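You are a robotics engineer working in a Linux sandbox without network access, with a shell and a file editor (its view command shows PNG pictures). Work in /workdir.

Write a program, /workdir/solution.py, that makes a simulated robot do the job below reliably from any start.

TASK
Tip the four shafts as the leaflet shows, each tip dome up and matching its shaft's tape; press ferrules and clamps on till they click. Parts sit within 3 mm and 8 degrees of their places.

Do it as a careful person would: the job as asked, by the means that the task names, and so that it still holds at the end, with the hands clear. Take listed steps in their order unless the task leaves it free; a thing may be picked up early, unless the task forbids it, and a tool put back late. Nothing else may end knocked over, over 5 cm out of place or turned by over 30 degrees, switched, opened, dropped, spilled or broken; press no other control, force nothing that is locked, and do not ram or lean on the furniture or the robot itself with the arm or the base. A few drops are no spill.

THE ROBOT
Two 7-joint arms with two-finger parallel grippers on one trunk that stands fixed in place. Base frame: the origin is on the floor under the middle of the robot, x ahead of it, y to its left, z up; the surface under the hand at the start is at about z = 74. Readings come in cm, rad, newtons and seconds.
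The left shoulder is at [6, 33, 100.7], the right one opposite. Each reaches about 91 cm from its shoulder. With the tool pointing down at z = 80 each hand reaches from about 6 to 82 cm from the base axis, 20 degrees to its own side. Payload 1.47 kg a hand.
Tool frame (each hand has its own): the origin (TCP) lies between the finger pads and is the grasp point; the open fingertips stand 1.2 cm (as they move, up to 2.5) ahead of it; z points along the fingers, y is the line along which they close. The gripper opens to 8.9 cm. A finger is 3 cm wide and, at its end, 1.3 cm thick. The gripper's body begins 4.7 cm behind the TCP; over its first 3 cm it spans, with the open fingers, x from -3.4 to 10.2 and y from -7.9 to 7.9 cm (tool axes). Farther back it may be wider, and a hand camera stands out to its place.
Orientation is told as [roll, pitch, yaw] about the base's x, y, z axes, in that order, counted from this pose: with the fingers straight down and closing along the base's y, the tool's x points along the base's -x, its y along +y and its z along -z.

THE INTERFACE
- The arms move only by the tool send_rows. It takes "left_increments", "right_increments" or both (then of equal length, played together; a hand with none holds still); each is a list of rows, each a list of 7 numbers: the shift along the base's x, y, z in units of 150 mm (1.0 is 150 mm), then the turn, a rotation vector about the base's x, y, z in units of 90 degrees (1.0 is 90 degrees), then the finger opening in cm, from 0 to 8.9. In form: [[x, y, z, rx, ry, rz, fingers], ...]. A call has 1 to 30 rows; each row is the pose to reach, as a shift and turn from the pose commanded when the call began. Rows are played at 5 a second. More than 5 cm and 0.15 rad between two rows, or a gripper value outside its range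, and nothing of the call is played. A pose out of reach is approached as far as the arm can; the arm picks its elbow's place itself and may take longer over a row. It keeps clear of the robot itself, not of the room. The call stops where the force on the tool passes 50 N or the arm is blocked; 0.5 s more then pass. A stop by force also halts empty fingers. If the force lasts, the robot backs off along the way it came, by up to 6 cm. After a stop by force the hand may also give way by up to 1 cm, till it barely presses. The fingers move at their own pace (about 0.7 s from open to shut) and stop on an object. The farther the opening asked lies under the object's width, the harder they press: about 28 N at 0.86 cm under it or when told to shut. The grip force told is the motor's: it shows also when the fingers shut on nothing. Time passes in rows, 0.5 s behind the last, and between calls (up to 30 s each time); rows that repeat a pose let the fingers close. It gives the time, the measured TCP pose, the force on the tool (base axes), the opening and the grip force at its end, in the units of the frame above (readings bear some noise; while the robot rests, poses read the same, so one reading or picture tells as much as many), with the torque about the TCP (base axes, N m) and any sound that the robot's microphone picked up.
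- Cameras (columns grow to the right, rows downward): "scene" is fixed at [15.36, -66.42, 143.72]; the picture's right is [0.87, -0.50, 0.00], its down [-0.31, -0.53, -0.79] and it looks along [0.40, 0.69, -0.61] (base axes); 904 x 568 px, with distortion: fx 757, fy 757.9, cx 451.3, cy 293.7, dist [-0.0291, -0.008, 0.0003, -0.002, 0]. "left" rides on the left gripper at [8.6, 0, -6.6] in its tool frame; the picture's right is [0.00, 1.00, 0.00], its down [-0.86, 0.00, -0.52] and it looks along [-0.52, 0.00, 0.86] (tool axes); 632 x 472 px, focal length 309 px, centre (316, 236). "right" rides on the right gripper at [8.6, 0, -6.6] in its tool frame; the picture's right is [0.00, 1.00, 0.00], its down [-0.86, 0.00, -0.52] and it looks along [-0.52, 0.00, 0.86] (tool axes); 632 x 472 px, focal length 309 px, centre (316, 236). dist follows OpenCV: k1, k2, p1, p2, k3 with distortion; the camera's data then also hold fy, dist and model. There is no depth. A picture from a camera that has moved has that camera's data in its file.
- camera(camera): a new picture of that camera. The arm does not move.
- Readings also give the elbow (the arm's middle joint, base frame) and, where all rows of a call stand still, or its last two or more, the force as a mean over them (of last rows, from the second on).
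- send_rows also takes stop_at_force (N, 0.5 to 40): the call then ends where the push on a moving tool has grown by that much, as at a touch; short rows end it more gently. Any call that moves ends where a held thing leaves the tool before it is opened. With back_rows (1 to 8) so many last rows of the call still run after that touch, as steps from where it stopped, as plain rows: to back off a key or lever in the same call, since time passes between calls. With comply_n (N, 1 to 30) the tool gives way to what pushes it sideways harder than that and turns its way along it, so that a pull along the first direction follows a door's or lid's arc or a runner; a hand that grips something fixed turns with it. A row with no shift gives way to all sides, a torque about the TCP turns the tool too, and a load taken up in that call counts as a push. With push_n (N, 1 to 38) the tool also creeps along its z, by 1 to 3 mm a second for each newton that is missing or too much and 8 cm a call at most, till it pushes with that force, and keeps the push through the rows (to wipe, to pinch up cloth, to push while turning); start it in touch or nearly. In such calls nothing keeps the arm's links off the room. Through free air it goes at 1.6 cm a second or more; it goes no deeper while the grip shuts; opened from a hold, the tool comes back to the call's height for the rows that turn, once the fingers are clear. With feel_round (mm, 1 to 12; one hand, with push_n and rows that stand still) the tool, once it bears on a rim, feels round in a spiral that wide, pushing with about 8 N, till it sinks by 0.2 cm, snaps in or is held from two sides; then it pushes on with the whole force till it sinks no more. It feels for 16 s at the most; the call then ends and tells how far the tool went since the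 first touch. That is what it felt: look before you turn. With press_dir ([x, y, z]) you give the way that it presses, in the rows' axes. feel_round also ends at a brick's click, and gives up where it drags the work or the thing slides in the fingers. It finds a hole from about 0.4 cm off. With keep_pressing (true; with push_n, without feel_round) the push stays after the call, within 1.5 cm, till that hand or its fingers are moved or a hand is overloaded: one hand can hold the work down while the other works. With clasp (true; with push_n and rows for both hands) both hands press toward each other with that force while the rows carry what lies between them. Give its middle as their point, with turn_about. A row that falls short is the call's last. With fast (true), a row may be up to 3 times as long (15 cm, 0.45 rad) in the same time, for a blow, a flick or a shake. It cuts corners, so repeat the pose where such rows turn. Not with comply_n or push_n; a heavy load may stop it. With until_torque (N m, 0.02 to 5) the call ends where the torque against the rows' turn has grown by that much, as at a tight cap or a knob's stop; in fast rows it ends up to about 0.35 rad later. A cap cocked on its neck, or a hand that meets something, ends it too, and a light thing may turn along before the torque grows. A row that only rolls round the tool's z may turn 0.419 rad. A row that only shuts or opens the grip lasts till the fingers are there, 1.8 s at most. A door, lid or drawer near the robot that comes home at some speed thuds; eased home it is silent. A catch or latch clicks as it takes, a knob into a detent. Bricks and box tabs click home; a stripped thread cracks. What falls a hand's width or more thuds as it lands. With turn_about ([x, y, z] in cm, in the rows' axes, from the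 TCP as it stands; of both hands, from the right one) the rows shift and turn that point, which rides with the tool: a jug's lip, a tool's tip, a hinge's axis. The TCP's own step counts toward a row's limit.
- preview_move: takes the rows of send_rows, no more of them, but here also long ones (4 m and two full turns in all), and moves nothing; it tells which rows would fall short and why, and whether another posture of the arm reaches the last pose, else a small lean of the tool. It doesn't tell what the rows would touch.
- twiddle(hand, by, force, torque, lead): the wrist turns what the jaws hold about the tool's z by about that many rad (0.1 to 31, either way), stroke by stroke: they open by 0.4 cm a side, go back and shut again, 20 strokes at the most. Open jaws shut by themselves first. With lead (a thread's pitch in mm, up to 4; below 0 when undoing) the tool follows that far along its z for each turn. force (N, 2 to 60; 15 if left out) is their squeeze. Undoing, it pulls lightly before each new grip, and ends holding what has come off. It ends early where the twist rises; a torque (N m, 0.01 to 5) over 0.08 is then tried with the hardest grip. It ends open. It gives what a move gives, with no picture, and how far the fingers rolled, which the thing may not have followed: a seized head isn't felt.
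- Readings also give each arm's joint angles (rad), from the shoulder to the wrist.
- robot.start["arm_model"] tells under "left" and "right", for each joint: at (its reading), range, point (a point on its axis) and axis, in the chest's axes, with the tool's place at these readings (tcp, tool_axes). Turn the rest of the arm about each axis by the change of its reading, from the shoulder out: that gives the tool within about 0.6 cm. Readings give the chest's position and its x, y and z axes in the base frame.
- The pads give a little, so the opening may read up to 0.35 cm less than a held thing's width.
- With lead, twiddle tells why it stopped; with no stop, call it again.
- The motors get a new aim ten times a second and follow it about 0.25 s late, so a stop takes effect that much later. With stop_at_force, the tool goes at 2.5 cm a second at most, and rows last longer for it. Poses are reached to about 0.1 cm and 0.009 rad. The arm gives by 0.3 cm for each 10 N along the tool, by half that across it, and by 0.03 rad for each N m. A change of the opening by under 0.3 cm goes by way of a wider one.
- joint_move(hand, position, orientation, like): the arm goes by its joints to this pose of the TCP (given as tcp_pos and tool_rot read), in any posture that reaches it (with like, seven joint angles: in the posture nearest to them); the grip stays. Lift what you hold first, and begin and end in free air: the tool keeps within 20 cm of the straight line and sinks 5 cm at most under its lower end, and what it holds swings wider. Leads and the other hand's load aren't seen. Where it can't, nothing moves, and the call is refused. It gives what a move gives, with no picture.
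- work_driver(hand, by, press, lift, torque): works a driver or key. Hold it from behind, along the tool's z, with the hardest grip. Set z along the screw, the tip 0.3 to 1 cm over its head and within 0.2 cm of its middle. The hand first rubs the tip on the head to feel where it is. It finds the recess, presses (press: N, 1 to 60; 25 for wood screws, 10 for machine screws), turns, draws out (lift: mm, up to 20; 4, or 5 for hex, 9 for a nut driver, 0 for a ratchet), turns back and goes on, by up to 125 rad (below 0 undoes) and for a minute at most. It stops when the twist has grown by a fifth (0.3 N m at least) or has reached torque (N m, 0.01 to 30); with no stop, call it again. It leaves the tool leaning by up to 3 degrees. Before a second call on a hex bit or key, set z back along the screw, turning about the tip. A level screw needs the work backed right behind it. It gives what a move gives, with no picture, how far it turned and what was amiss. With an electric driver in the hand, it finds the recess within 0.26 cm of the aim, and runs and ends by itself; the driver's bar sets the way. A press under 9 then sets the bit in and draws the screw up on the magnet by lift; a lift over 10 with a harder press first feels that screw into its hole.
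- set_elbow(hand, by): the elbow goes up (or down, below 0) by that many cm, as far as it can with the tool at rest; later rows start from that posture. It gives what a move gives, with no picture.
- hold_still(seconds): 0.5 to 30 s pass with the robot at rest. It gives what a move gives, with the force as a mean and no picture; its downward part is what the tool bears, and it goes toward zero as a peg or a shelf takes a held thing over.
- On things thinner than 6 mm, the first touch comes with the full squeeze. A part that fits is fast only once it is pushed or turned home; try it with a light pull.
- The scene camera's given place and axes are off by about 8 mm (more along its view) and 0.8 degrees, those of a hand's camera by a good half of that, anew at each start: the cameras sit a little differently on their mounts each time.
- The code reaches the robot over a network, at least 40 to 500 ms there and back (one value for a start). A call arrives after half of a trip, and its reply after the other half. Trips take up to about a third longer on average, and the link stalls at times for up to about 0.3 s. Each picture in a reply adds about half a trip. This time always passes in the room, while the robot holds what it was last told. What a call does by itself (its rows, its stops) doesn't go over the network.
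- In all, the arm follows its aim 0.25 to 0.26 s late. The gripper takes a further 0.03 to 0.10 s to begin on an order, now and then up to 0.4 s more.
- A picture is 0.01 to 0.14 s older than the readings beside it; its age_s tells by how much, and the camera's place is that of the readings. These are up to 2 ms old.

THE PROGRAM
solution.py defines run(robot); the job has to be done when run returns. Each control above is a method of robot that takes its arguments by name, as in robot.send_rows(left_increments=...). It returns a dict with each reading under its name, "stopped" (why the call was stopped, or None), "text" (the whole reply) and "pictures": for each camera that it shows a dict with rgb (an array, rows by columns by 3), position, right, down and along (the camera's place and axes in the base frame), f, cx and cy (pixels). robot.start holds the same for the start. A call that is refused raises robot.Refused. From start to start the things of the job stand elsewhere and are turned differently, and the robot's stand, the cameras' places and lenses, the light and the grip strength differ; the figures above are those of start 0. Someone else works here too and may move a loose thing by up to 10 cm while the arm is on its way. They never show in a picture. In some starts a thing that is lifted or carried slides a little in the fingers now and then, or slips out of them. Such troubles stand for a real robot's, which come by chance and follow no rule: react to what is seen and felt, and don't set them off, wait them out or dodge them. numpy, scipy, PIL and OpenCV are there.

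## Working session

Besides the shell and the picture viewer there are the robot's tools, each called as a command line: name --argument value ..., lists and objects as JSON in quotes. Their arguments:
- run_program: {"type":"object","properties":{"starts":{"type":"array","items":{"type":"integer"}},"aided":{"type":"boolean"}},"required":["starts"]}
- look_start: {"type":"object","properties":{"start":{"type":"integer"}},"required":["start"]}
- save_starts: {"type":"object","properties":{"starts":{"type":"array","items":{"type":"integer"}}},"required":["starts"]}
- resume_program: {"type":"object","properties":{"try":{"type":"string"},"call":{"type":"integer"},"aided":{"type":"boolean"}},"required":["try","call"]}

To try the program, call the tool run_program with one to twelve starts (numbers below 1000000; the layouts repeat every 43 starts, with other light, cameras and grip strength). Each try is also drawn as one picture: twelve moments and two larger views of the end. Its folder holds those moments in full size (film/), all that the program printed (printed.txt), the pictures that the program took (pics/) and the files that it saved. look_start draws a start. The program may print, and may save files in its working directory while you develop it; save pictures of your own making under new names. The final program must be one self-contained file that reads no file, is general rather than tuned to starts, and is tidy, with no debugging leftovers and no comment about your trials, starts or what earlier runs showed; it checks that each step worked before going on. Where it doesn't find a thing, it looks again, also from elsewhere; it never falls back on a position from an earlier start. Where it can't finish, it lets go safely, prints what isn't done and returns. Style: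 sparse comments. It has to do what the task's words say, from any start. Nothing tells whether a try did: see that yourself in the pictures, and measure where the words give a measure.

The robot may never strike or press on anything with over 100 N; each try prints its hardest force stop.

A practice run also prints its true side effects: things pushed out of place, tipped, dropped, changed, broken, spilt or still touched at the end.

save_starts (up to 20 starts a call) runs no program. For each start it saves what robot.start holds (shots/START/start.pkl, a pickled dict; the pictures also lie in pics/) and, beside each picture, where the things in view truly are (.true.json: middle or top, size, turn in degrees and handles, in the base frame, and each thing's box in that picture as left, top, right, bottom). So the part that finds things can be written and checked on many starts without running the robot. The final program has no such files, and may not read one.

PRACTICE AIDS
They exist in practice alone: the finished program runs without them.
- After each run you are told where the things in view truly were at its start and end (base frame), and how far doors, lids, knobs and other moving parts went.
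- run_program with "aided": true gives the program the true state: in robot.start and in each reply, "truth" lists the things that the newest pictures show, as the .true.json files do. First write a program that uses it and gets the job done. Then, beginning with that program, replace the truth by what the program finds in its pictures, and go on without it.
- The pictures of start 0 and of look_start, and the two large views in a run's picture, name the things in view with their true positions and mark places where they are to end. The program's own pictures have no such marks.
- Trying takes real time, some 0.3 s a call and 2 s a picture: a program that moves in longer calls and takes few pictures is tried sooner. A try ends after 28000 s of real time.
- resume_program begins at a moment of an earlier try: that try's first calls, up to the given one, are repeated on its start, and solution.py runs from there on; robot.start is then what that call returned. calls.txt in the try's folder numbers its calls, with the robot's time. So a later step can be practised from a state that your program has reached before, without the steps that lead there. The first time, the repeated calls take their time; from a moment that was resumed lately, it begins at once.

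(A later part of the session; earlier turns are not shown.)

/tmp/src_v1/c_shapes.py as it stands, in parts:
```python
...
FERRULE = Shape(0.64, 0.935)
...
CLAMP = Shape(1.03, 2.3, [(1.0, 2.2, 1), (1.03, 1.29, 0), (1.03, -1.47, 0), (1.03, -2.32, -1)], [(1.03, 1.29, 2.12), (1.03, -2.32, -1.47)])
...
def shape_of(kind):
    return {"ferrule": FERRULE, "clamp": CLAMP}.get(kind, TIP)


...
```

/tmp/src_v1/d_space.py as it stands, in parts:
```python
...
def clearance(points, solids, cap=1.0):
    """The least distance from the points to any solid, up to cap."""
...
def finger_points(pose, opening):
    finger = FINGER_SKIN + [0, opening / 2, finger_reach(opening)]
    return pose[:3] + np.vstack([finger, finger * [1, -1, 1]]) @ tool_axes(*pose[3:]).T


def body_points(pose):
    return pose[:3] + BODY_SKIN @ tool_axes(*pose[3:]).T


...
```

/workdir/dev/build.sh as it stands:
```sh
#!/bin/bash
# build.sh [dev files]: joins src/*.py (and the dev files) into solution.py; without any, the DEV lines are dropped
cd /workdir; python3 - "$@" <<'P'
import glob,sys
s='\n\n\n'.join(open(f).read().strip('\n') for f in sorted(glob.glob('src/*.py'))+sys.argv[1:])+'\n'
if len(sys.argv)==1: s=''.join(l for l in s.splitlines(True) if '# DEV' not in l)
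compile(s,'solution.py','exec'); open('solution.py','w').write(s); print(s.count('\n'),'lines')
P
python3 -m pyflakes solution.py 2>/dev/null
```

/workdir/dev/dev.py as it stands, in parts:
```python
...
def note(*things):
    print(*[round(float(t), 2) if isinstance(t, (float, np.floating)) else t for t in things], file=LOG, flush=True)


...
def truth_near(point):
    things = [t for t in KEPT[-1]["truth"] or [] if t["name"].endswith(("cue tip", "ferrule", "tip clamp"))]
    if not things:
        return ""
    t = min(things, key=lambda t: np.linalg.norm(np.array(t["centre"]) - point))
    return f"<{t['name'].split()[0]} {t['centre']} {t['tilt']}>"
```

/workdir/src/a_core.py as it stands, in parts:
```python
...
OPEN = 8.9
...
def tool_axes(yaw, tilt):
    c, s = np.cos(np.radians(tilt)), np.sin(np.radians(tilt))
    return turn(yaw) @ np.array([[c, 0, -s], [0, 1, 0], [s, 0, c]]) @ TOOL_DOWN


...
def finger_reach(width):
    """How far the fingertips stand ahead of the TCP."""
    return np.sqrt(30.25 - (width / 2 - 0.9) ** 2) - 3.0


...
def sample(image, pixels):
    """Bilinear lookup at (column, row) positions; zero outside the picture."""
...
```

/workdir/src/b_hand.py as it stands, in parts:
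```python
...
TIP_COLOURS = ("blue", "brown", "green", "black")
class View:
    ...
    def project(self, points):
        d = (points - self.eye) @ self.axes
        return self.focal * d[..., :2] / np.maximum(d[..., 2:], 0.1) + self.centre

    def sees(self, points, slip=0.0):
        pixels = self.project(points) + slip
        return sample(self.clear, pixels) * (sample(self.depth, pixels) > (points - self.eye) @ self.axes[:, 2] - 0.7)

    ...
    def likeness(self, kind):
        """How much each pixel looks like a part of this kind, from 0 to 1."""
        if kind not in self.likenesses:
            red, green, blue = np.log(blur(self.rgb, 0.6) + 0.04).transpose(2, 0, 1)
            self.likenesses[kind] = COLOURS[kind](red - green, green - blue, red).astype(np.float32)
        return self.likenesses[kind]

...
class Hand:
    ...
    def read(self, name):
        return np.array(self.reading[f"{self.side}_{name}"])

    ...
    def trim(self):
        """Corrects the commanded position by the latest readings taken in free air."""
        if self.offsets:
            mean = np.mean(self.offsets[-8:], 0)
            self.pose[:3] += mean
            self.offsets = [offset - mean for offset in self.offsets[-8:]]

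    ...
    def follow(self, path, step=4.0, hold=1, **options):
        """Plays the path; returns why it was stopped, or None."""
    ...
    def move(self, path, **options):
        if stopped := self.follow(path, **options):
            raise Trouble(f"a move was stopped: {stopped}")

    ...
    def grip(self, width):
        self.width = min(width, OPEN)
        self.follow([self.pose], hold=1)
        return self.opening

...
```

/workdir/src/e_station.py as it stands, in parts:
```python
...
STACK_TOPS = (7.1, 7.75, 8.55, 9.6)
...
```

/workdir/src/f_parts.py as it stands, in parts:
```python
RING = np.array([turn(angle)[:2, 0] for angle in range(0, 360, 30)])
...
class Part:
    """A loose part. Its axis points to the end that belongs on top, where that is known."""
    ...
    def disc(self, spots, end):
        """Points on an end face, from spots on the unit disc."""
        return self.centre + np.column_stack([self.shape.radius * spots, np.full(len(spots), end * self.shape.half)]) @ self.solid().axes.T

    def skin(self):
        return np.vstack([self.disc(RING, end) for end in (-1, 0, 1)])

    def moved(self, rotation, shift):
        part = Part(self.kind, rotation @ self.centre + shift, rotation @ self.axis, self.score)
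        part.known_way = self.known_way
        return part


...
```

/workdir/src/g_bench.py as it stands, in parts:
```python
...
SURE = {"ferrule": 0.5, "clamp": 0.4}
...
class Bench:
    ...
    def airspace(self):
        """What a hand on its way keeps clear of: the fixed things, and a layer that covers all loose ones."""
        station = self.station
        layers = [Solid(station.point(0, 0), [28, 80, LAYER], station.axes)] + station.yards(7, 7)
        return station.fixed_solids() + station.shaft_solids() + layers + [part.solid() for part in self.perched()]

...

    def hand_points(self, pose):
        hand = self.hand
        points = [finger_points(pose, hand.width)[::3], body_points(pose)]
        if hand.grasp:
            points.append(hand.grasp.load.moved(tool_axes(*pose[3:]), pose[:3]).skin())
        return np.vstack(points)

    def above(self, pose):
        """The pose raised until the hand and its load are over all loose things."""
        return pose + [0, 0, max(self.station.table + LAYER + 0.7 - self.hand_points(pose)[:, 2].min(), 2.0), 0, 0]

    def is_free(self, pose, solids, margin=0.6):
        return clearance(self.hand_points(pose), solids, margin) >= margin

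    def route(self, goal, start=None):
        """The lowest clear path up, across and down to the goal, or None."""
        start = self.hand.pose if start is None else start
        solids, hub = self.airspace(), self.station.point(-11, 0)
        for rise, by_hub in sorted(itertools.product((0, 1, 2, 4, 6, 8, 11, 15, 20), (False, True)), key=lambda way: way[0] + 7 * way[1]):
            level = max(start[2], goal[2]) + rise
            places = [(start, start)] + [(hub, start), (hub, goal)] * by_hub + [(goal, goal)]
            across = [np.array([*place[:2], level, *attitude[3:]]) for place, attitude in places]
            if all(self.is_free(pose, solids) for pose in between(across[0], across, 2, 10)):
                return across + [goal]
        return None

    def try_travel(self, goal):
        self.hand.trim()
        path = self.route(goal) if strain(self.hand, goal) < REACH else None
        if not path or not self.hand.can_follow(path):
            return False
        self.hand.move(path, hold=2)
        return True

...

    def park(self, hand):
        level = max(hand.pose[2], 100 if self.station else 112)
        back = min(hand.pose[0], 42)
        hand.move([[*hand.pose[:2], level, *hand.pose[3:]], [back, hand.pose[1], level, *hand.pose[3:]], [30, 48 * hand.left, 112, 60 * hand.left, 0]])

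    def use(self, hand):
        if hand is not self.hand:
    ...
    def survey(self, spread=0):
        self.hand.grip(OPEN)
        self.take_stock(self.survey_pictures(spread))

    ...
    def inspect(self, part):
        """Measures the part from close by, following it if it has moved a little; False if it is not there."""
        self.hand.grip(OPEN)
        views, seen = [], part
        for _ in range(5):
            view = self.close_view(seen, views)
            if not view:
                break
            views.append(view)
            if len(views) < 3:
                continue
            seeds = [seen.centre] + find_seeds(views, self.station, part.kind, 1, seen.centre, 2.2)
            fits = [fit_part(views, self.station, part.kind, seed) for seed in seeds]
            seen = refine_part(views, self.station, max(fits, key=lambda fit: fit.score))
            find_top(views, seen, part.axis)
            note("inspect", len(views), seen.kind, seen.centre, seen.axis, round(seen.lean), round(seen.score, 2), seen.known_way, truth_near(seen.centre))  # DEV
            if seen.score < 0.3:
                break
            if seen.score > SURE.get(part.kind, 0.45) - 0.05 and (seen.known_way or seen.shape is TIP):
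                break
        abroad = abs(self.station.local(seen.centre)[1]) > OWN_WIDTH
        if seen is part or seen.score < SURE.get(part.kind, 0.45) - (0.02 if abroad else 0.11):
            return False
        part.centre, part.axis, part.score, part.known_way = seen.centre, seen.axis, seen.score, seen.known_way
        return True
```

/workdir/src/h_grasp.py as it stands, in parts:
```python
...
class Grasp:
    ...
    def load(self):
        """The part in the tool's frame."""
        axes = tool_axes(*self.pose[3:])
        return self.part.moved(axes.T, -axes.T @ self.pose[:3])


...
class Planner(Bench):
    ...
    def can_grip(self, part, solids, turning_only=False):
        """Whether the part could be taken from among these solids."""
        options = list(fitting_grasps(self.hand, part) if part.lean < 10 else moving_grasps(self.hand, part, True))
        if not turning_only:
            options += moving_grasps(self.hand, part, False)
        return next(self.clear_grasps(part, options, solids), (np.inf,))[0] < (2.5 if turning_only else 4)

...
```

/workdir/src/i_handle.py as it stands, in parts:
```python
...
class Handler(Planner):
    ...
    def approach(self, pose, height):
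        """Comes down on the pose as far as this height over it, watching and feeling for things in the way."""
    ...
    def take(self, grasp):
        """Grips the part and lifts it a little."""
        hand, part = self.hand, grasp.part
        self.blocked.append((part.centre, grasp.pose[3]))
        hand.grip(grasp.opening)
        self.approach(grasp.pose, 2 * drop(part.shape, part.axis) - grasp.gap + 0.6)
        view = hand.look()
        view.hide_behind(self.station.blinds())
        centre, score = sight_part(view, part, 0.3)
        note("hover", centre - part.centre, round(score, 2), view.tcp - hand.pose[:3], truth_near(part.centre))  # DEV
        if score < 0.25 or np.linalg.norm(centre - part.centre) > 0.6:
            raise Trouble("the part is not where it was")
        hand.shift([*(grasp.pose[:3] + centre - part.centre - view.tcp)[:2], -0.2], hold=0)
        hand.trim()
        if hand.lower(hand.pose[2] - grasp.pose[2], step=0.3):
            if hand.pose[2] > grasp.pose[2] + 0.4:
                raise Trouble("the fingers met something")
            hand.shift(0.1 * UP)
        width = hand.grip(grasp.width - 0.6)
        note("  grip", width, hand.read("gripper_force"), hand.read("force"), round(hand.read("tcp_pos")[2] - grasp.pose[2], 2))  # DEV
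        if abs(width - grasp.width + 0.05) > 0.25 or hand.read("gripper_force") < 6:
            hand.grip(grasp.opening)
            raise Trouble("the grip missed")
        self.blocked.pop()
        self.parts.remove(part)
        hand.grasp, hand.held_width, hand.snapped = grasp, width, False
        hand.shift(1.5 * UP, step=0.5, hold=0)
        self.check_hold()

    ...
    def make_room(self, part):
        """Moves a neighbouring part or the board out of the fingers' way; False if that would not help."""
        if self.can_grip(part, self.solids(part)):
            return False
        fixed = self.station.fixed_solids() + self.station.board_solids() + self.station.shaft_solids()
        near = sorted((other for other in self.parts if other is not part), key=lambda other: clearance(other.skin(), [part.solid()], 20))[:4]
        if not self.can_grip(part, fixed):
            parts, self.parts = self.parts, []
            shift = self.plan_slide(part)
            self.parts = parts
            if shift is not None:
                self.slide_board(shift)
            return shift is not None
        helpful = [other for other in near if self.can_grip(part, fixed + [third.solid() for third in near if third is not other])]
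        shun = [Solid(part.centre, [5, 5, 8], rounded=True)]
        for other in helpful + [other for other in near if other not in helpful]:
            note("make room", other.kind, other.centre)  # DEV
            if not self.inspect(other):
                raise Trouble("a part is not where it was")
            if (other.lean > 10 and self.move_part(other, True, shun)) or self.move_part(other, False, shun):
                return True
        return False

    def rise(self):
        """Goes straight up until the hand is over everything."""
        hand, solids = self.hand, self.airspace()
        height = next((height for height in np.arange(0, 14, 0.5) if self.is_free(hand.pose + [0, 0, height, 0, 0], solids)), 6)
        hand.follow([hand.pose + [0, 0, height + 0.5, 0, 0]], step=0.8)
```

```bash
        tip = Part(self.station.tapes[shaft], seat, UP, 0)
        centre, score = sight_part(view, tip, 0.6)
        colour = sample(view.likeness(tip.kind), view.project(tip.disc(0.7 * RING, 1) + centre - seat)).mean()
        note("  tip on shaft", centre - seat, round(score, 2), round(colour, 2), truth_near(seat))  # DEV
        return score > 0.3 and np.linalg.norm(centre - seat) < 0.27

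    def fit_tip(self, shaft):
        hand = self.hand
        self.hover(shaft, 1.3)
        _, load = self.aim(shaft, [0.7, 0.4])
        if not hand.lower(1.0, step=0.12, force=3):
            raise Trouble("the tip did not meet the ferrule")
        hand.shift(0.05 * UP, hold=0)
        middle = hand.pose[:3] + hand.axes @ load.centre
        self.let_go(1.0)
        level, yaw = middle[2] + finger_reach(1.4) - 1.1, hand.pose[3]
        # Two pinches at right angles, on tip and ferrule together, centre the one on the other.
        for pinch in (yaw + 90 * hand.left, yaw):
            hand.move([[*middle[:2], level + 2.2, *hand.pose[3:]], [*middle[:2], level + 2.2, pinch, 0]])
            if hand.lower(2.2, step=0.4):
                raise Trouble("the fingers met the tip")
            for width in (0.85, 1.7, 2.8):
                hand.grip(width)
        hand.shift(2.5 * UP, step=1.0)
        if not self.tip_is_centred(shaft):
            raise Trouble("the tip does not sit in the middle")

    def doubt_tip(self, shaft):
        """Counts the shaft's tip as loose again."""
        station = self.station
        station.stacks[shaft] = 1
        self.parts.append(Part(station.tapes[shaft], station.shafts[shaft] + TIP_SEAT * UP, UP, 0))

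    def press_shut(self, level):
        """Presses with the shut fingers on a clamp whose top is at this level."""
        hand = self.hand
        hand.grip(0)
        hand.lower(hand.pose[2] - finger_reach(0) - level + 0.5, step=0.25)
        hand.press(14)
        hand.shift(2.5 * UP, step=1.0)

    def fit_clamp(self, shaft):
        hand = self.hand
        for nudge in (0, 0.1, -0.1, 0):
            self.hover(shaft, 2.4)
            if not self.tip_is_centred(shaft):
                self.doubt_tip(shaft)
                raise Trouble("the tip is not in its place")
            contact, _ = self.aim(shaft, [1.0, 0.6, 0.4])
            if nudge:
                hand.shift(nudge * hand.axes[:, 0])
            hand.lower(2.0, step=0.15, force=3)
            depth = contact[2] - hand.pose[2]
            note("CLAMP first", round(depth, 2))  # DEV
            if depth < 1.3:
                depth = contact[2] - hand.press(8, 5)
                note("CLAMP pressed", round(depth, 2))  # DEV
            if 0.5 < depth < 1.3:
                # The ring is round the tip: set free between the fingers, the clamp finds its own way down.
                hand.grip(hand.held_width + 0.4)
                hand.follow([hand.pose], hold=3)
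                hand.grip(hand.held_width - 0.55)
                note("CLAMP freed", hand.opening)  # DEV
                if not self.holds():
                    hand.grasp = None
                    self.press_shut(self.station.table + STACK_TOPS[3])
                    break
            elif depth >= 1.3:
                hand.lower(4.0 - depth, step=0.25, force=5)
                hand.press(12)
                if not hand.snapped:
                    hand.press(18)
                note("CLAMP end", round(contact[2] - hand.pose[2], 2), hand.snapped)  # DEV
                if hand.snapped:
                    self.let_go(3)
                    break
            hand.move([[*hand.pose[:2], contact[2] + 2.4, *hand.pose[3:]]], step=0.3)
        if not hand.snapped:
            raise Trouble("the clamp did not click")

    def check_clamp(self, shaft):
        """Looks from the side whether the tip is still under the clamp; if not, the clamp must come off again."""
        hand, station = self.hand, self.station
        hand.grip(OPEN)
        for tilt, swing in itertools.product((25, 10), (0, 20, -20, 40)):
            yaw, rise = station.yaw + swing * hand.left, np.radians(47 - tilt)
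            pose = camera_pose(station.shafts[shaft] + TIP_SEAT * UP + 15 * turn(yaw) @ [-np.cos(rise), 0, np.sin(rise)], yaw, tilt)
            if self.is_free(pose, self.airspace()) and self.try_travel(pose):
                view = hand.look()
                if shows_tip_in_clamp(view, sight_shafts(view, station, shaft)):
                    return
                self.parts.append(Part("clamp", station.top(shaft) - CLAMP.half * UP, UP, 0))
                station.stacks[shaft] = 1
                raise Trouble("there is no tip under the clamp")

    def fit(self, shaft):
        hand, station = self.hand, self.station
        kind, stack = hand.grasp.part.kind, station.stacks[shaft]
        perch = Part(kind, station.top(shaft) + shape_of(kind).half * UP, UP, 0)
        try:
            (self.fit_ferrule, self.fit_tip, self.fit_clamp)[stack](shaft)
        except Trouble:
            if hand.snapped and hand.grasp:
                self.let_go(3)
            if not self.holds():
                self.parts.append(perch)
            raise
        station.stacks[shaft] += 1
        if kind == "clamp":
            self.check_clamp(shaft)

    def choose(self, shaft):
        """The part to deal with next for this shaft, or None if none is known."""
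        station, perched = self.station, self.perched()
        own = [part for part in perched if station.is_on(shaft, part.centre)]
        if own:
            return max(own, key=lambda part: part.centre[2] + part.shape.half)

        def effort(part):
            failed = sum(np.linalg.norm(place - part.centre) < 1.5 for _, place in self.failures)
            return 20 * (part.lean > 10 and (part.lean < 170 or part.known_way)) + 30 * failed + np.linalg.norm(part.centre - station.top(shaft))

        found = [part for part in self.parts if part.kind == station.needs(shaft)[0] and part not in perched]
        return self.parts[-1] if self.parts and self.parts[-1] is self.carried in found else min(found, key=effort, default=None)

    def step(self, shaft):
        """Does the next thing that brings the shaft on."""
        station, part = self.station, self.choose(shaft)
        goal = station.shafts[shaft] + 10 * UP
        if part is None:
            self.searches += 1
            if self.searches % 3 == 0:
                self.use(self.hands[self.hand is self.hands[0]])
            return self.survey((self.searches - 1) % 3 * 2)

        def fitness(hand):
            failed = sum(other is hand and np.linalg.norm(place - part.centre) < 1.5 for other, place in self.failures)
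            return 9 * reaches(hand, part.centre) + 2 * reaches(hand, goal) + (hand is self.hand) - 2.5 * failed

        self.use(max(self.hands, key=fitness))
        if part not in self.parts:
            return None
        if not self.inspect(part):
            self.strangers.append((part.kind, part.centre))
            self.parts.remove(part)
            return None if part in self.doubtful or station.is_on(shaft, part.centre) else self.survey()
        self.searches = 0
        if part.lean < 10 or part.lean > 170:
            part.axis = UP * np.sign(part.axis[2])
            for level in station.table + np.array([0, 1, 3, STACK_TOPS[1]]):
                if abs(part.bottom - level) < 0.25 and (part.shape is not TIP or part.lean < 10):
                    part.centre[2] = level + part.shape.half
        if part.lean < 10 and part.kind == station.needs(shaft)[0] and reaches(self.hand, goal):
            if grasp := self.first_in_reach(self.clear_grasps(part, fitting_grasps(self.hand, part))):
                self.take(grasp)
                return self.fit(shaft)
        if (part.lean > 10 and self.move_part(part, True)) or self.move_part(part, False):
            self.carried = self.parts[-1]
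        elif not self.make_room(part):
            self.failures.append((self.hand, part.centre))
            raise Trouble(f"no way to grip the {part.kind}")
        return None

    def recover(self):
        """Gets the hand clear and empty, and looks the place over again."""
        hand = self.hand
        if not self.holds():
            hand.grasp = None
            hand.grip(max(hand.width, hand.opening + 0.8))
        self.rise()
        if hand.grasp:
            self.set_down()
        self.survey()

    def work(self):
        station, troubled = self.station, False
        for stack, shaft in itertools.product(range(3), range(4)):
            for _ in range(30):
                if station.stacks[shaft] > stack or shaft in self.given_up:
                    break
                try:
                    note("=====", stack, shaft, self.hand.reading["t"])  # DEV
                    if troubled:
                        self.recover()
                        troubled = False
                    self.step(shaft)
                except (Trouble, self.hand.robot.Refused) as trouble:
                    note("TROUBLE", trouble)  # DEV
                    print("Going on after trouble:", trouble)
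                    troubled = True
                if self.searches > 6:
                    break
            if station.stacks[shaft] <= stack:
                self.given_up.add(shaft)
                self.searches = 0

    def finish(self):
        """Lets go of anything held and takes the hand away."""
        hand = self.hand
        if self.holds():
            try:
                self.rise()
                self.set_down()
            except Trouble:
                hand.lower(hand.pose[2] - self.station.table, step=0.5)
                self.let_go(3)
        self.park(hand)


def run(robot):
    job = Job(robot)
    try:
        for hand in job.hands:
            job.park(hand)
        job.find_rack()
        job.use(job.hands[int(job.station.middle[1] > 2)])
        job.work()
    except (Trouble, robot.Refused) as trouble:
        print("Stopped:", trouble)
    try:
        job.finish()
    except (Trouble, robot.Refused) as trouble:
        print("The hand could not be parked:", trouble)
    if not job.station or not job.station.tapes:
        print("Not done: no shaft was tipped.")
    elif job.station.wanted():
        for shaft, tape in enumerate(job.station.tapes):
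            if needs := job.station.needs(shaft):
                print(f"Not done: the shaft with the {tape} tape lacks its", ", ".join(kind + " tip" * (kind == tape) for kind in needs))
    else:
        print("All four shafts are tipped and clamped.")
E
python3 - <<'E'
f='/workdir/src/g_bench.py'
s=open(f).read()
s=s.replace('''        self.parts, self.doubtful, self.strangers, self.clutter, self.blocked = [], [], [], [], []
''','''        self.parts, self.doubtful, self.clutter = [], [], []
        # Places of finds that were no parts, of grasps that failed, and of things that came in the way.
        self.strangers, self.blocked, self.alarms = [], [], []
''')
open(f,'w').write(s)
f='/workdir/src/j_job.py'
s=open(f).read()
s=s.replace('''class Job(Handler):
''','''class Job(Handler):
    def __init__(self, robot):
        super().__init__(robot)
        self.carried, self.failures, self.searches, self.given_up = None, [], 0, set()

''')
s=s.replace('''        return self.parts[-1] if self.parts and self.parts[-1] is self.carried in found else min(found, key=effort, default=None)
''','''        return self.carried if self.carried in found else min(found, key=effort, default=None)
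''')
s=s.replace("            return None if part in self.doubtful or station.is_on(shaft, part.centre) else self.survey()\n","            return None if station.is_on(shaft, part.centre) else self.survey()\n")
open(f,'w').write(s)
E
dev/build.sh dev/dev.py; grep -n "hand.load\|\.load()" src/*.py
```

```text
1767 lines
```

```bash
cd /workdir && cat /tmp/t9.py | head -30; ls -la /tmp/C.pkl
```

```text
exec(open('dev/load.py').read())
C=pickle.load(open('/tmp/C.pkl','rb'))
C=[r for k,r in enumerate(C) if sum(v.is_close and v.sees(r['c'])>.5 for v in r['views'])>=2]
def one(k):
    r=C[k]; V=r['views']=[v for v in r['views'] if v.is_close]
    p=refine_part(V,r['S'],fit_part(V,r['S'],r['kind'],r['c']+[.1,-.1,.2])); return r,p
from multiprocessing import Pool
cv2.setNumThreads(1)
with Pool(2) as p: C,P=zip(*p.map(one,range(len(C))))
pickle.dump((C,P),open('/tmp/P.pkl','wb'))
e=np.array([abs(min(p.lean,180-p.lean)-min(r['tilt'],180-r['tilt'])) for r,p in zip(C,P)]); d=np.array([p.centre-r['c'] for r,p in zip(C,P)])
print(sys.argv[1:],'median',np.median(e).round(1),np.median(np.abs(d),0),'bad:',[(r['s'],r['kind'],r['tilt'],round(p.lean),float(round(p.score,2))) for r,p,x in zip(C,P,e) if x>6])
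print('clamp',[(r['tilt'],round(p.lean)) for r,p in zip(C,P) if r['kind']=='clamp'])
-rw-r--r-- 1 agent agent 1216120213 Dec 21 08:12 /tmp/C.pkl
```

```bash
cd /workdir && cat >> src/f_parts.py <<'E'


def colour_share(views, part):
    """How much of the part shows its proper colour, in the view where it does so best."""
    ends = (-0.75, 0.75) if part.shape is CLAMP else (0,)
    points = np.vstack([part.disc(0.7 * RING, end) for end in ends])
    return max(np.average(sample(view.likeness(part.kind), view.project(points)), weights=view.sees(points) + 1e-6) for view in views)
E
cat > /tmp/t11.py <<'E'
exec(open('/workdir/dev/load.py').read())
import collections
C,P=pickle.load(open('/tmp/P.pkl','rb'))
R=collections.defaultdict(list)
for r,p in zip(C,P):
    p.shape=shape_of(p.kind)
    R[p.kind].append((round(colour_share(r['views'],p),2),round(p.score,2),r['s']))
    for k in TIP_COLOURS+('ferrule',):
        if k!=p.kind and p.kind!='clamp': R[k+' on '+p.kind].append((round(colour_share(r['views'],Part(k,p.centre,p.axis,0)),2),))
for k,v in R.items():
    v=sorted(v)
    if ' on ' in k:
        if v[-1][0]>.1: print(k,'max',[float(x[0]) for x in v[-3:]])
    else: print(k,[tuple(map(float,x)) for x in v[:6]],'minscore',sorted(float(x[1]) for x in v)[:5])
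E
OMP_NUM_THREADS=1 python3 /tmp/t11.py
```

```text
blue [(1.0, 0.45, 14.0), (1.0, 0.47, 2.0), (1.0, 0.56, 8.0), (1.0, 0.57, 23.0), (1.0, 0.6, 11.0), (1.0, 0.6, 19.0)] minscore [0.45, 0.47, 0.56, 0.57, 0.6]
brown [(0.9700000286102295, 0.49, 8.0), (0.9800000190734863, 0.43, 7.0), (0.9900000095367432, 0.46, 19.0), (0.9900000095367432, 0.48, 28.0), (0.9900000095367432, 0.52, 3.0), (1.0, 0.39, 23.0)] minscore [0.39, 0.4, 0.43, 0.46, 0.47]
green [(1.0, 0.45, 8.0), (1.0, 0.53, 3.0), (1.0, 0.55, 7.0), (1.0, 0.55, 14.0), (1.0, 0.56, 19.0), (1.0, 0.56, 23.0)] minscore [0.45, 0.53, 0.55, 0.55, 0.56]
black [(1.0, 0.47, 1.0), (1.0, 0.48, 14.0), (1.0, 0.5, 7.0), (1.0, 0.51, 3.0), (1.0, 0.51, 15.0), (1.0, 0.54, 28.0)] minscore [0.47, 0.48, 0.5, 0.51, 0.51]
ferrule [(0.23000000417232513, 0.3, 17.0), (0.23999999463558197, 0.51, 8.0), (0.28999999165534973, 0.52, 14.0), (0.3400000035762787, 0.28, 28.0), (0.38999998569488525, 0.59, 15.0), (0.41999998688697815, 0.59, 8.0)] minscore [0.28, 0.3, 0.51, 0.52, 0.58]
brown on ferrule max [0.05000000074505806, 0.07000000029802322, 0.1599999964237213]
black on ferrule max [0.12999999523162842, 0.18000000715255737, 0.20999999344348907]
clamp [(0.6899999976158142, 0.53, 23.0), (0.8299999833106995, 0.55, 23.0), (0.8500000238418579, 0.49, 19.0), (0.8799999952316284, 0.45, 3.0), (0.949999988079071, 0.56, 27.0), (1.0, 0.45, 3.0)] minscore [0.45, 0.45, 0.45, 0.46, 0.47]
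```

```bash
cd /workdir && cat > dev/sub.py <<'E'
def sub(f,a,b):
    f='/workdir/src/'+[x for x in __import__('os').listdir('/workdir/src') if x.startswith(f)][0]
    s=open(f).read(); assert s.count(a)==1,(f,s.count(a),a); open(f,'w').write(s.replace(a,b))
def cut(f,a,b,new):
    "replaces from the start of a up to the start of b"
    f='/workdir/src/'+[x for x in __import__('os').listdir('/workdir/src') if x.startswith(f)][0]
    s=open(f).read(); assert s.count(a)==1,(f,a); i=s.index(a); j=s.index(b,i+1) if b else len(s); open(f,'w').write(s[:i]+new+s[j:])
E
python3 - <<'E'
exec(open('/workdir/dev/sub.py').read())
sub('g','''        if seen is part or seen.score < SURE.get(part.kind, 0.45) - (0.02 if abroad else 0.11):
            return False
''','''        if seen is part or seen.score < SURE.get(part.kind, 0.45) - (0.02 if abroad else 0.11) or not has_its_colour(views, seen):
            return False
''')
cut('f','def colour_share',None,'''def has_its_colour(views, part):
    points = np.vstack([part.disc(0.7 * RING, end) for end in ((-0.75, 0.75) if part.shape is CLAMP else (0,))])
    share = max(np.average(sample(view.likeness(part.kind), view.project(points)), weights=view.sees(points) + 1e-6) for view in views)
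    note("  colour", part.kind, round(share, 2))  # DEV
    return share > (0.12 if part.shape is FERRULE else 0.45)
''')
sub('j','''        colour = sample(view.likeness(tip.kind), view.project(tip.disc(0.7 * RING, 1) + centre - seat)).mean()
        note("  tip on shaft", centre - seat, round(score, 2), round(colour, 2), truth_near(seat))  # DEV
        return score > 0.3 and np.linalg.norm(centre - seat) < 0.27
''','''        note("  tip on shaft", centre - seat, round(score, 2), truth_near(seat))  # DEV
        return score > 0.27 and np.linalg.norm(centre - seat) < 0.27 and has_its_colour([view], tip)
''')
cut('g','    def hand_points','    def above','''    def hand_points(self, pose, openings=()):
        hand = self.hand
        points = [finger_points(pose, opening)[::3] for opening in (hand.width, *openings)] + [body_points(pose)]
        if hand.grasp:
            points.append(hand.grasp.load.moved(tool_axes(*pose[3:]), pose[:3]).skin())
        return np.vstack(points)

''')
cut('g','    def is_free','    def route','''    def is_free(self, pose, solids, openings=()):
        return clearance(self.hand_points(pose, openings), solids, 0.6) >= 0.6

    def rise(self, openings=()):
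        """Goes straight up until the hand is over everything, also with its fingers at these openings."""
        hand, solids = self.hand, self.airspace()
        height = next((height for height in np.arange(0, 14, 0.5) if self.is_free(hand.pose + [0, 0, height, 0, 0], solids, openings)), 6)
        if height:
            hand.follow([hand.pose + [0, 0, height, 0, 0]], step=1.5, hold=0)

    def open_to(self, width):
        if width != self.hand.width:
            self.rise(np.linspace(self.hand.width, width, 5)[1:])
            self.hand.grip(width)

''')
cut('i','    def rise',None,'')
sub('g','''        self.hand.grip(OPEN)
        self.take_stock''','''        self.open_to(OPEN)
        self.take_stock''')
sub('g','''        self.hand.grip(OPEN)
        views, seen''','''        self.open_to(OPEN)
        views, seen''')
sub('i','''        hand.grip(grasp.opening)
        self.approach(grasp.pose, 2''','''        self.open_to(grasp.opening)
        self.approach(grasp.pose, 2''')
sub('i','''        hand.grip(grasp.opening)
        self.approach(grasp.pose, 0)''','''        self.open_to(grasp.opening)
        self.approach(grasp.pose, 0)''')
sub('i','''        hand.grip(grasp.opening)
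        self.rise()
        self.survey()''','''        hand.grip(grasp.opening)
        self.survey()''')
sub('j','''        hand.grip(OPEN)
        for tilt, swing''','''        self.open_to(OPEN)
        for tilt, swing''')
cut('g','    def park','    def use','''    def park(self, hand):
        x, y, z, yaw, tilt = hand.pose
        lift, level = (90, 100) if self.station else (112, 112)
        hand.move([[x, y, max(z, lift), yaw, tilt], [min(x, 42), y, max(z, level), yaw, tilt], [30, 48 * hand.left, 112, 60 * hand.left, 0]])

''')
sub('i','''        if not self.can_grip(part, fixed):
            parts''','''        if not self.can_grip(part, fixed) and part.bottom < self.station.table + 0.5:
            parts''')
sub('j','''                hand.follow([hand.pose], hold=3)
''','''                hand.trim()
                hand.move([[*hand.pose[:2], self.station.table + STACK_TOPS[3] + 0.9 + finger_reach(2), *hand.pose[3:]]], hold=2)
''')
sub('j','''        if part is None:
            self.searches += 1
            if self.searches % 3 == 0:
                self.use(self.hands[self.hand is self.hands[0]])
            return self.survey((self.searches - 1) % 3 * 2)
''','''        if part is None:
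            return self.search()
''')
sub('j','''else self.survey()
''','''else self.search()
''')
sub('j','''    def step(self''','''    def search(self):
        """Looks the place over again, more widely each time, and then with the other hand."""
        if self.searches % 3 == 2:
            self.use(self.hands[self.hand is self.hands[0]])
        self.survey(2 * (self.searches % 3))
        self.searches += 1

    def step(self''')
sub('j','self.searches > 6','self.searches > 8')
E
dev/build.sh dev/dev.py
```

```text
1783 lines
```

run_program --starts '[4,8,3,27]' --aided true

```text
start 4: the program ran to its end; ended at 2712 s after 1788 calls; force stops 0; side effects: none; picture: runs/015_start4/film.png
truly, at the start (base frame, cm): blue cue tip middle [50.2, 5.6, 74.4], turned -88.0 degrees; brown cue tip middle [45.6, 15.0, 74.4], turned 9.0 degrees; green cue tip middle [42.2, 4.4, 75.4], turned -120.0 degrees; black cue tip middle [45.9, 12.0, 74.4], turned -159.0 degrees; white ferrule middle [43.0, -15.2, 74.9], turned 150.0 degrees; orange tip clamp middle [47.9, -3.5, 77.3], turned -90.0 degrees; white ferrule middle [35.2, -15.0, 74.9], turned -93.0 degrees; orange tip clamp middle [40.7, 14.5, 76.3], turned -132.0 degrees; white ferrule middle [32.5, 13.7, 74.9], turned -71.0 degrees; orange tip clamp middle [31.8, -13.8, 76.3], turned -88.0 degrees; white ferrule middle [42.0, -2.4, 75.9], turned 76.0 degrees; orange tip clamp middle [31.9, 8.4, 76.3], turned 94.0 degrees; red arrow inlay middle [42.3, -23.5, 75.3], turned -86.0 degrees; red arrow inlay middle [42.3, -28.7, 75.3], turned -101.0 degrees; purple diamond inlay middle [37.8, -26.1, 75.3], turned 96.0 degrees; black bar inlay middle [37.8, -20.9, 75.3], turned -6.0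 degrees
truly, at the end (base frame, cm): blue cue tip middle [54.3, 10.5, 82.1], turned -86.0 degrees; brown cue tip middle [54.4, 3.5, 82.1], turned -79.0 degrees; green cue tip middle [54.3, -3.5, 82.1], turned 58.0 degrees; white ferrule middle [54.3, -10.5, 80.8], turned -132.0 degrees; orange tip clamp middle [54.3, 3.5, 81.3], turned 97.0 degrees; white ferrule middle [54.3, 3.5, 80.8], turned -93.0 degrees; orange tip clamp middle [54.3, 10.5, 81.3], turned 51.0 degrees; white ferrule middle [54.3, 10.5, 80.8], turned -151.0 degrees; orange tip clamp middle [54.3, -10.5, 81.3], turned 92.0 degrees; white ferrule middle [54.3, -3.5, 80.8], turned -104.0 degrees; orange tip clamp middle [54.3, -3.5, 81.3], turned -65.0 degrees; purple diamond inlay middle [37.8, -46.9, 75.3], turned 100.0 degrees; black bar inlay middle [37.8, -52.1, 75.3], turned -1.0 degrees; black dot inlay middle [37.8, -41.7, 75.3], turned 87.0 degrees; red dot inlay middle [42.3, -49.5, 75.3], turned 82.0 degrees; teal bar inlay middle [42.3, -44.3, 75.3], turned 3.0 degrees
Going on after trouble: the part is not where it was
Going on after trouble: no way to the shaft
Going on after trouble: no way to the shaft
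Going on after trouble: no way to the shaft
Going on after trouble: no way to the shaft
Going on after trouble: no way to the shaft
Going on after trouble: the tip is not in its place
All four shafts are tipped and clamped.

start 8: the program ran to its end; ended at 1189 s after 774 calls; force stops 0; side effects: none; picture: runs/015_start8/film.png
truly, at the start (base frame, cm): blue cue tip middle [40.8, 8.7, 74.4], turned -21.0 degrees; brown cue tip middle [27.0, 0.3, 74.4], turned 167.0 degrees; green cue tip middle [43.7, -16.6, 74.4], turned 144.0 degrees; black cue tip middle [42.9, 4.4, 75.4], turned 16.0 degrees; white ferrule middle [25.9, 4.0, 74.9], turned -64.0 degrees; orange tip clamp middle [30.1, 10.9, 76.3], turned -63.0 degrees; white ferrule middle [44.4, -5.6, 74.6], turned -90.0 degrees; orange tip clamp middle [33.6, -20.9, 76.3], turned 35.0 degrees; white ferrule middle [39.7, -14.6, 75.9], turned -21.0 degrees; orange tip clamp middle [45.1, -10.4, 76.5], turned -38.0 degrees; white ferrule middle [36.8, 3.7, 75.9], turned -21.0 degrees; orange tip clamp middle [26.3, -7.2, 76.3], turned -155.0 degrees; black rubber wheel middle [49.3, 19.5, 74.5], turned -90.0 degrees; brass thumb nut middle [41.3, 19.5, 74.7], turned -90.0 degrees; black rubber wheel middle [45.3, 14.3, 74.5], turned -90.0 degrees; plywood rest frame middle [45.3, 32.7, 76.0], turned -90.0 degrees
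truly, at the end (base frame, cm): blue cue tip middle [49.4, 5.5, 82.1], turned 57.0 degrees; brown cue tip middle [49.3, -1.5, 82.1], turned -13.0 degrees; black cue tip middle [49.3, -15.5, 82.1], turned 154.0 degrees; white ferrule middle [49.3, -1.5, 80.8], turned 26.0 degrees; orange tip clamp middle [49.3, -1.5, 81.3], turned 118.0 degrees; white ferrule middle [49.3, 5.5, 80.8], turned -74.0 degrees; orange tip clamp middle [49.3, -15.5, 81.3], turned 123.0 degrees; white ferrule middle [49.3, -15.5, 80.8], turned 108.0 degrees; orange tip clamp middle [49.3, 5.5, 81.3], turned -35.0 degrees; white ferrule middle [49.3, -8.5, 80.8], turned 137.0 degrees; orange tip clamp middle [49.3, -8.5, 81.3], turned 28.0 degrees; black dot inlay middle [32.8, -46.7, 75.3], turned 87.0 degrees; purple diamond inlay middle [32.8, -51.9, 75.3], turned 100.0 degrees; teal lozenge inlay middle [32.8, -41.5, 75.3], turned -82.0 degrees; teal bar inlay middle [37.3, -49.3, 75.3], turned 3.0 degrees; teal bar inlay middle [37.3, -44.1, 75.3], turned -10.0 degrees
All four shafts are tipped and clamped.

start 3: the program ran to its end; ended at 1240 s after 780 calls; force stops 0; side effects: none; picture: runs/015_start3/film.png
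truly, at the start (base frame, cm): blue cue tip middle [41.6, 4.1, 75.4], turned 172.0 degrees; brown cue tip middle [36.9, -14.5, 74.4], turned -32.0 degrees; green cue tip middle [32.4, 2.8, 74.4], turned -63.0 degrees; black cue tip middle [48.4, 15.7, 74.4], turned 83.0 degrees; white ferrule middle [47.4, -3.9, 75.9], turned -63.0 degrees; orange tip clamp middle [41.3, -13.9, 75.1], turned 180.0 degrees; white ferrule middle [31.7, -10.4, 74.9], turned -129.0 degrees; orange tip clamp middle [47.6, -13.7, 76.3], turned 78.0 degrees; white ferrule middle [35.4, 14.2, 74.9], turned -2.0 degrees; orange tip clamp middle [41.0, 13.8, 76.3], turned -162.0 degrees; white ferrule middle [59.7, 1.3, 74.9], turned 43.0 degrees; orange tip clamp middle [41.4, -1.0, 77.3], turned 26.0 degrees; brass thumb nut middle [42.3, 19.3, 74.7], turned -90.0 degrees; tip parts board middle [41.2, 0.0, 74.8], turned -90.0 degrees; brass thumb nut middle [38.3, 24.5, 74.7], turned -90.0 degrees; brass thumb nut middle [46.3, 24.5, 74.7], turned -90.0 degrees
truly, at the end (base frame, cm): blue cue tip middle [54.4, 10.5, 82.1], turned 93.0 degrees; brown cue tip middle [54.3, 3.4, 82.1], turned -123.0 degrees; green cue tip middle [54.3, -3.5, 82.1], turned 123.0 degrees; orange tip clamp middle [54.3, 10.5, 81.3], turned 45.0 degrees; white ferrule middle [54.3, 10.5, 80.8], turned 50.0 degrees; white ferrule middle [54.3, 3.5, 80.8], turned 171.0 degrees; orange tip clamp middle [54.3, 3.5, 81.3], turned 18.0 degrees; white ferrule middle [54.3, -3.5, 80.8], turned 42.0 degrees; orange tip clamp middle [54.3, -3.5, 81.3], turned 15.0 degrees; purple diamond inlay middle [37.8, -46.9, 75.3], turned 100.0 degrees; black bar inlay middle [37.8, -52.1, 75.3], turned -1.0 degrees; black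 dot inlay middle [37.8, -41.7, 75.3], turned 87.0 degrees; red dot inlay middle [42.3, -49.5, 75.3], turned 82.0 degrees; slotted wheel arm middle [37.9, 53.2, 75.4], turned -95.0 degrees; teal bar inlay middle [42.3, -44.3, 75.3], turned 3.0 degrees; teal lozenge inlay middle [37.8, -36.5, 75.3], turned -82.0 degrees
Going on after trouble: the fingers met something
Going on after trouble: the tip is not in its place
All four shafts are tipped and clamped.

start 27: the program ran to its end; ended at 2118 s after 1445 calls; force stops 0; side effects: none; picture: runs/015_start27/film.png
truly, at the start (base frame, cm): blue cue tip middle [32.3, -11.6, 74.4], turned 9.0 degrees; brown cue tip middle [21.6, 13.1, 74.4], turned 41.0 degrees; green cue tip middle [24.6, 8.8, 75.7], turned -96.0 degrees; black cue tip middle [27.3, -1.1, 75.8], turned 164.0 degrees; white ferrule middle [37.2, 14.1, 74.9], turned -25.0 degrees; orange tip clamp middle [28.5, -13.6, 76.3], turned -31.0 degrees; white ferrule middle [32.4, 14.6, 74.9], turned 59.0 degrees; orange tip clamp middle [33.2, 5.6, 77.3], turned -128.0 degrees; white ferrule middle [37.6, -12.4, 74.6], turned 0.0 degrees; orange tip clamp middle [39.7, -5.9, 76.3], turned -44.0 degrees; white ferrule middle [24.0, -14.1, 74.9], turned -99.0 degrees; orange tip clamp middle [34.2, -15.0, 76.3], turned -31.0 degrees; red arrow inlay middle [32.3, -23.5, 75.3], turned -86.0 degrees; red arrow inlay middle [32.3, -28.7, 75.3], turned -101.0 degrees; black bar inlay middle [27.8, -20.9, 75.3], turned -6.0 degrees; finished inlay sample middle [49.8, -36.5, 77.4], turned -90.0 degrees
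truly, at the end (base frame, cm): blue cue tip middle [44.3, 10.5, 82.1], turned -124.0 degrees; black cue tip middle [44.3, -10.6, 82.1], turned -101.0 degrees; white ferrule middle [44.3, -3.5, 80.8], turned -23.0 degrees; orange tip clamp middle [44.3, 10.5, 81.3], turned 144.0 degrees; white ferrule middle [44.3, 3.5, 80.8], turned -121.0 degrees; orange tip clamp middle [44.3, 3.5, 81.3], turned 56.0 degrees; white ferrule middle [44.3, 10.5, 80.8], turned 88.0 degrees; orange tip clamp middle [44.3, -10.5, 81.3], turned 136.0 degrees; orange tip clamp middle [44.3, -3.5, 81.3], turned 76.0 degrees; purple diamond inlay middle [27.8, -46.9, 75.3], turned 100.0 degrees; red dot inlay middle [32.3, -49.5, 75.3], turned 82.0 degrees; teal bar inlay middle [32.3, -44.3, 75.3], turned 3.0 degrees; black bar inlay middle [27.8, -52.1, 75.3], turned -1.0 degrees; black dot inlay middle [27.8, -41.7, 75.3], turned 87.0 degrees; teal bar inlay middle [32.3, -39.1, 75.3], turned -10.0 degrees; slotted wheel arm middle [33.3, 53.2, 75.4], turned -91.0 degrees
Going on after trouble: the hand met something
Going on after trouble: the hand met something
Going on after trouble: the hand met something
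Going on after trouble: the fingers met something
Going on after trouble: the fingers met something
Going on after trouble: the tip is not in its place
Going on after trouble: the tip is not in its place
Going on after trouble: the tip is not in its place
Going on after trouble: the tip is not in its place
All four shafts are tipped and clamped.
```

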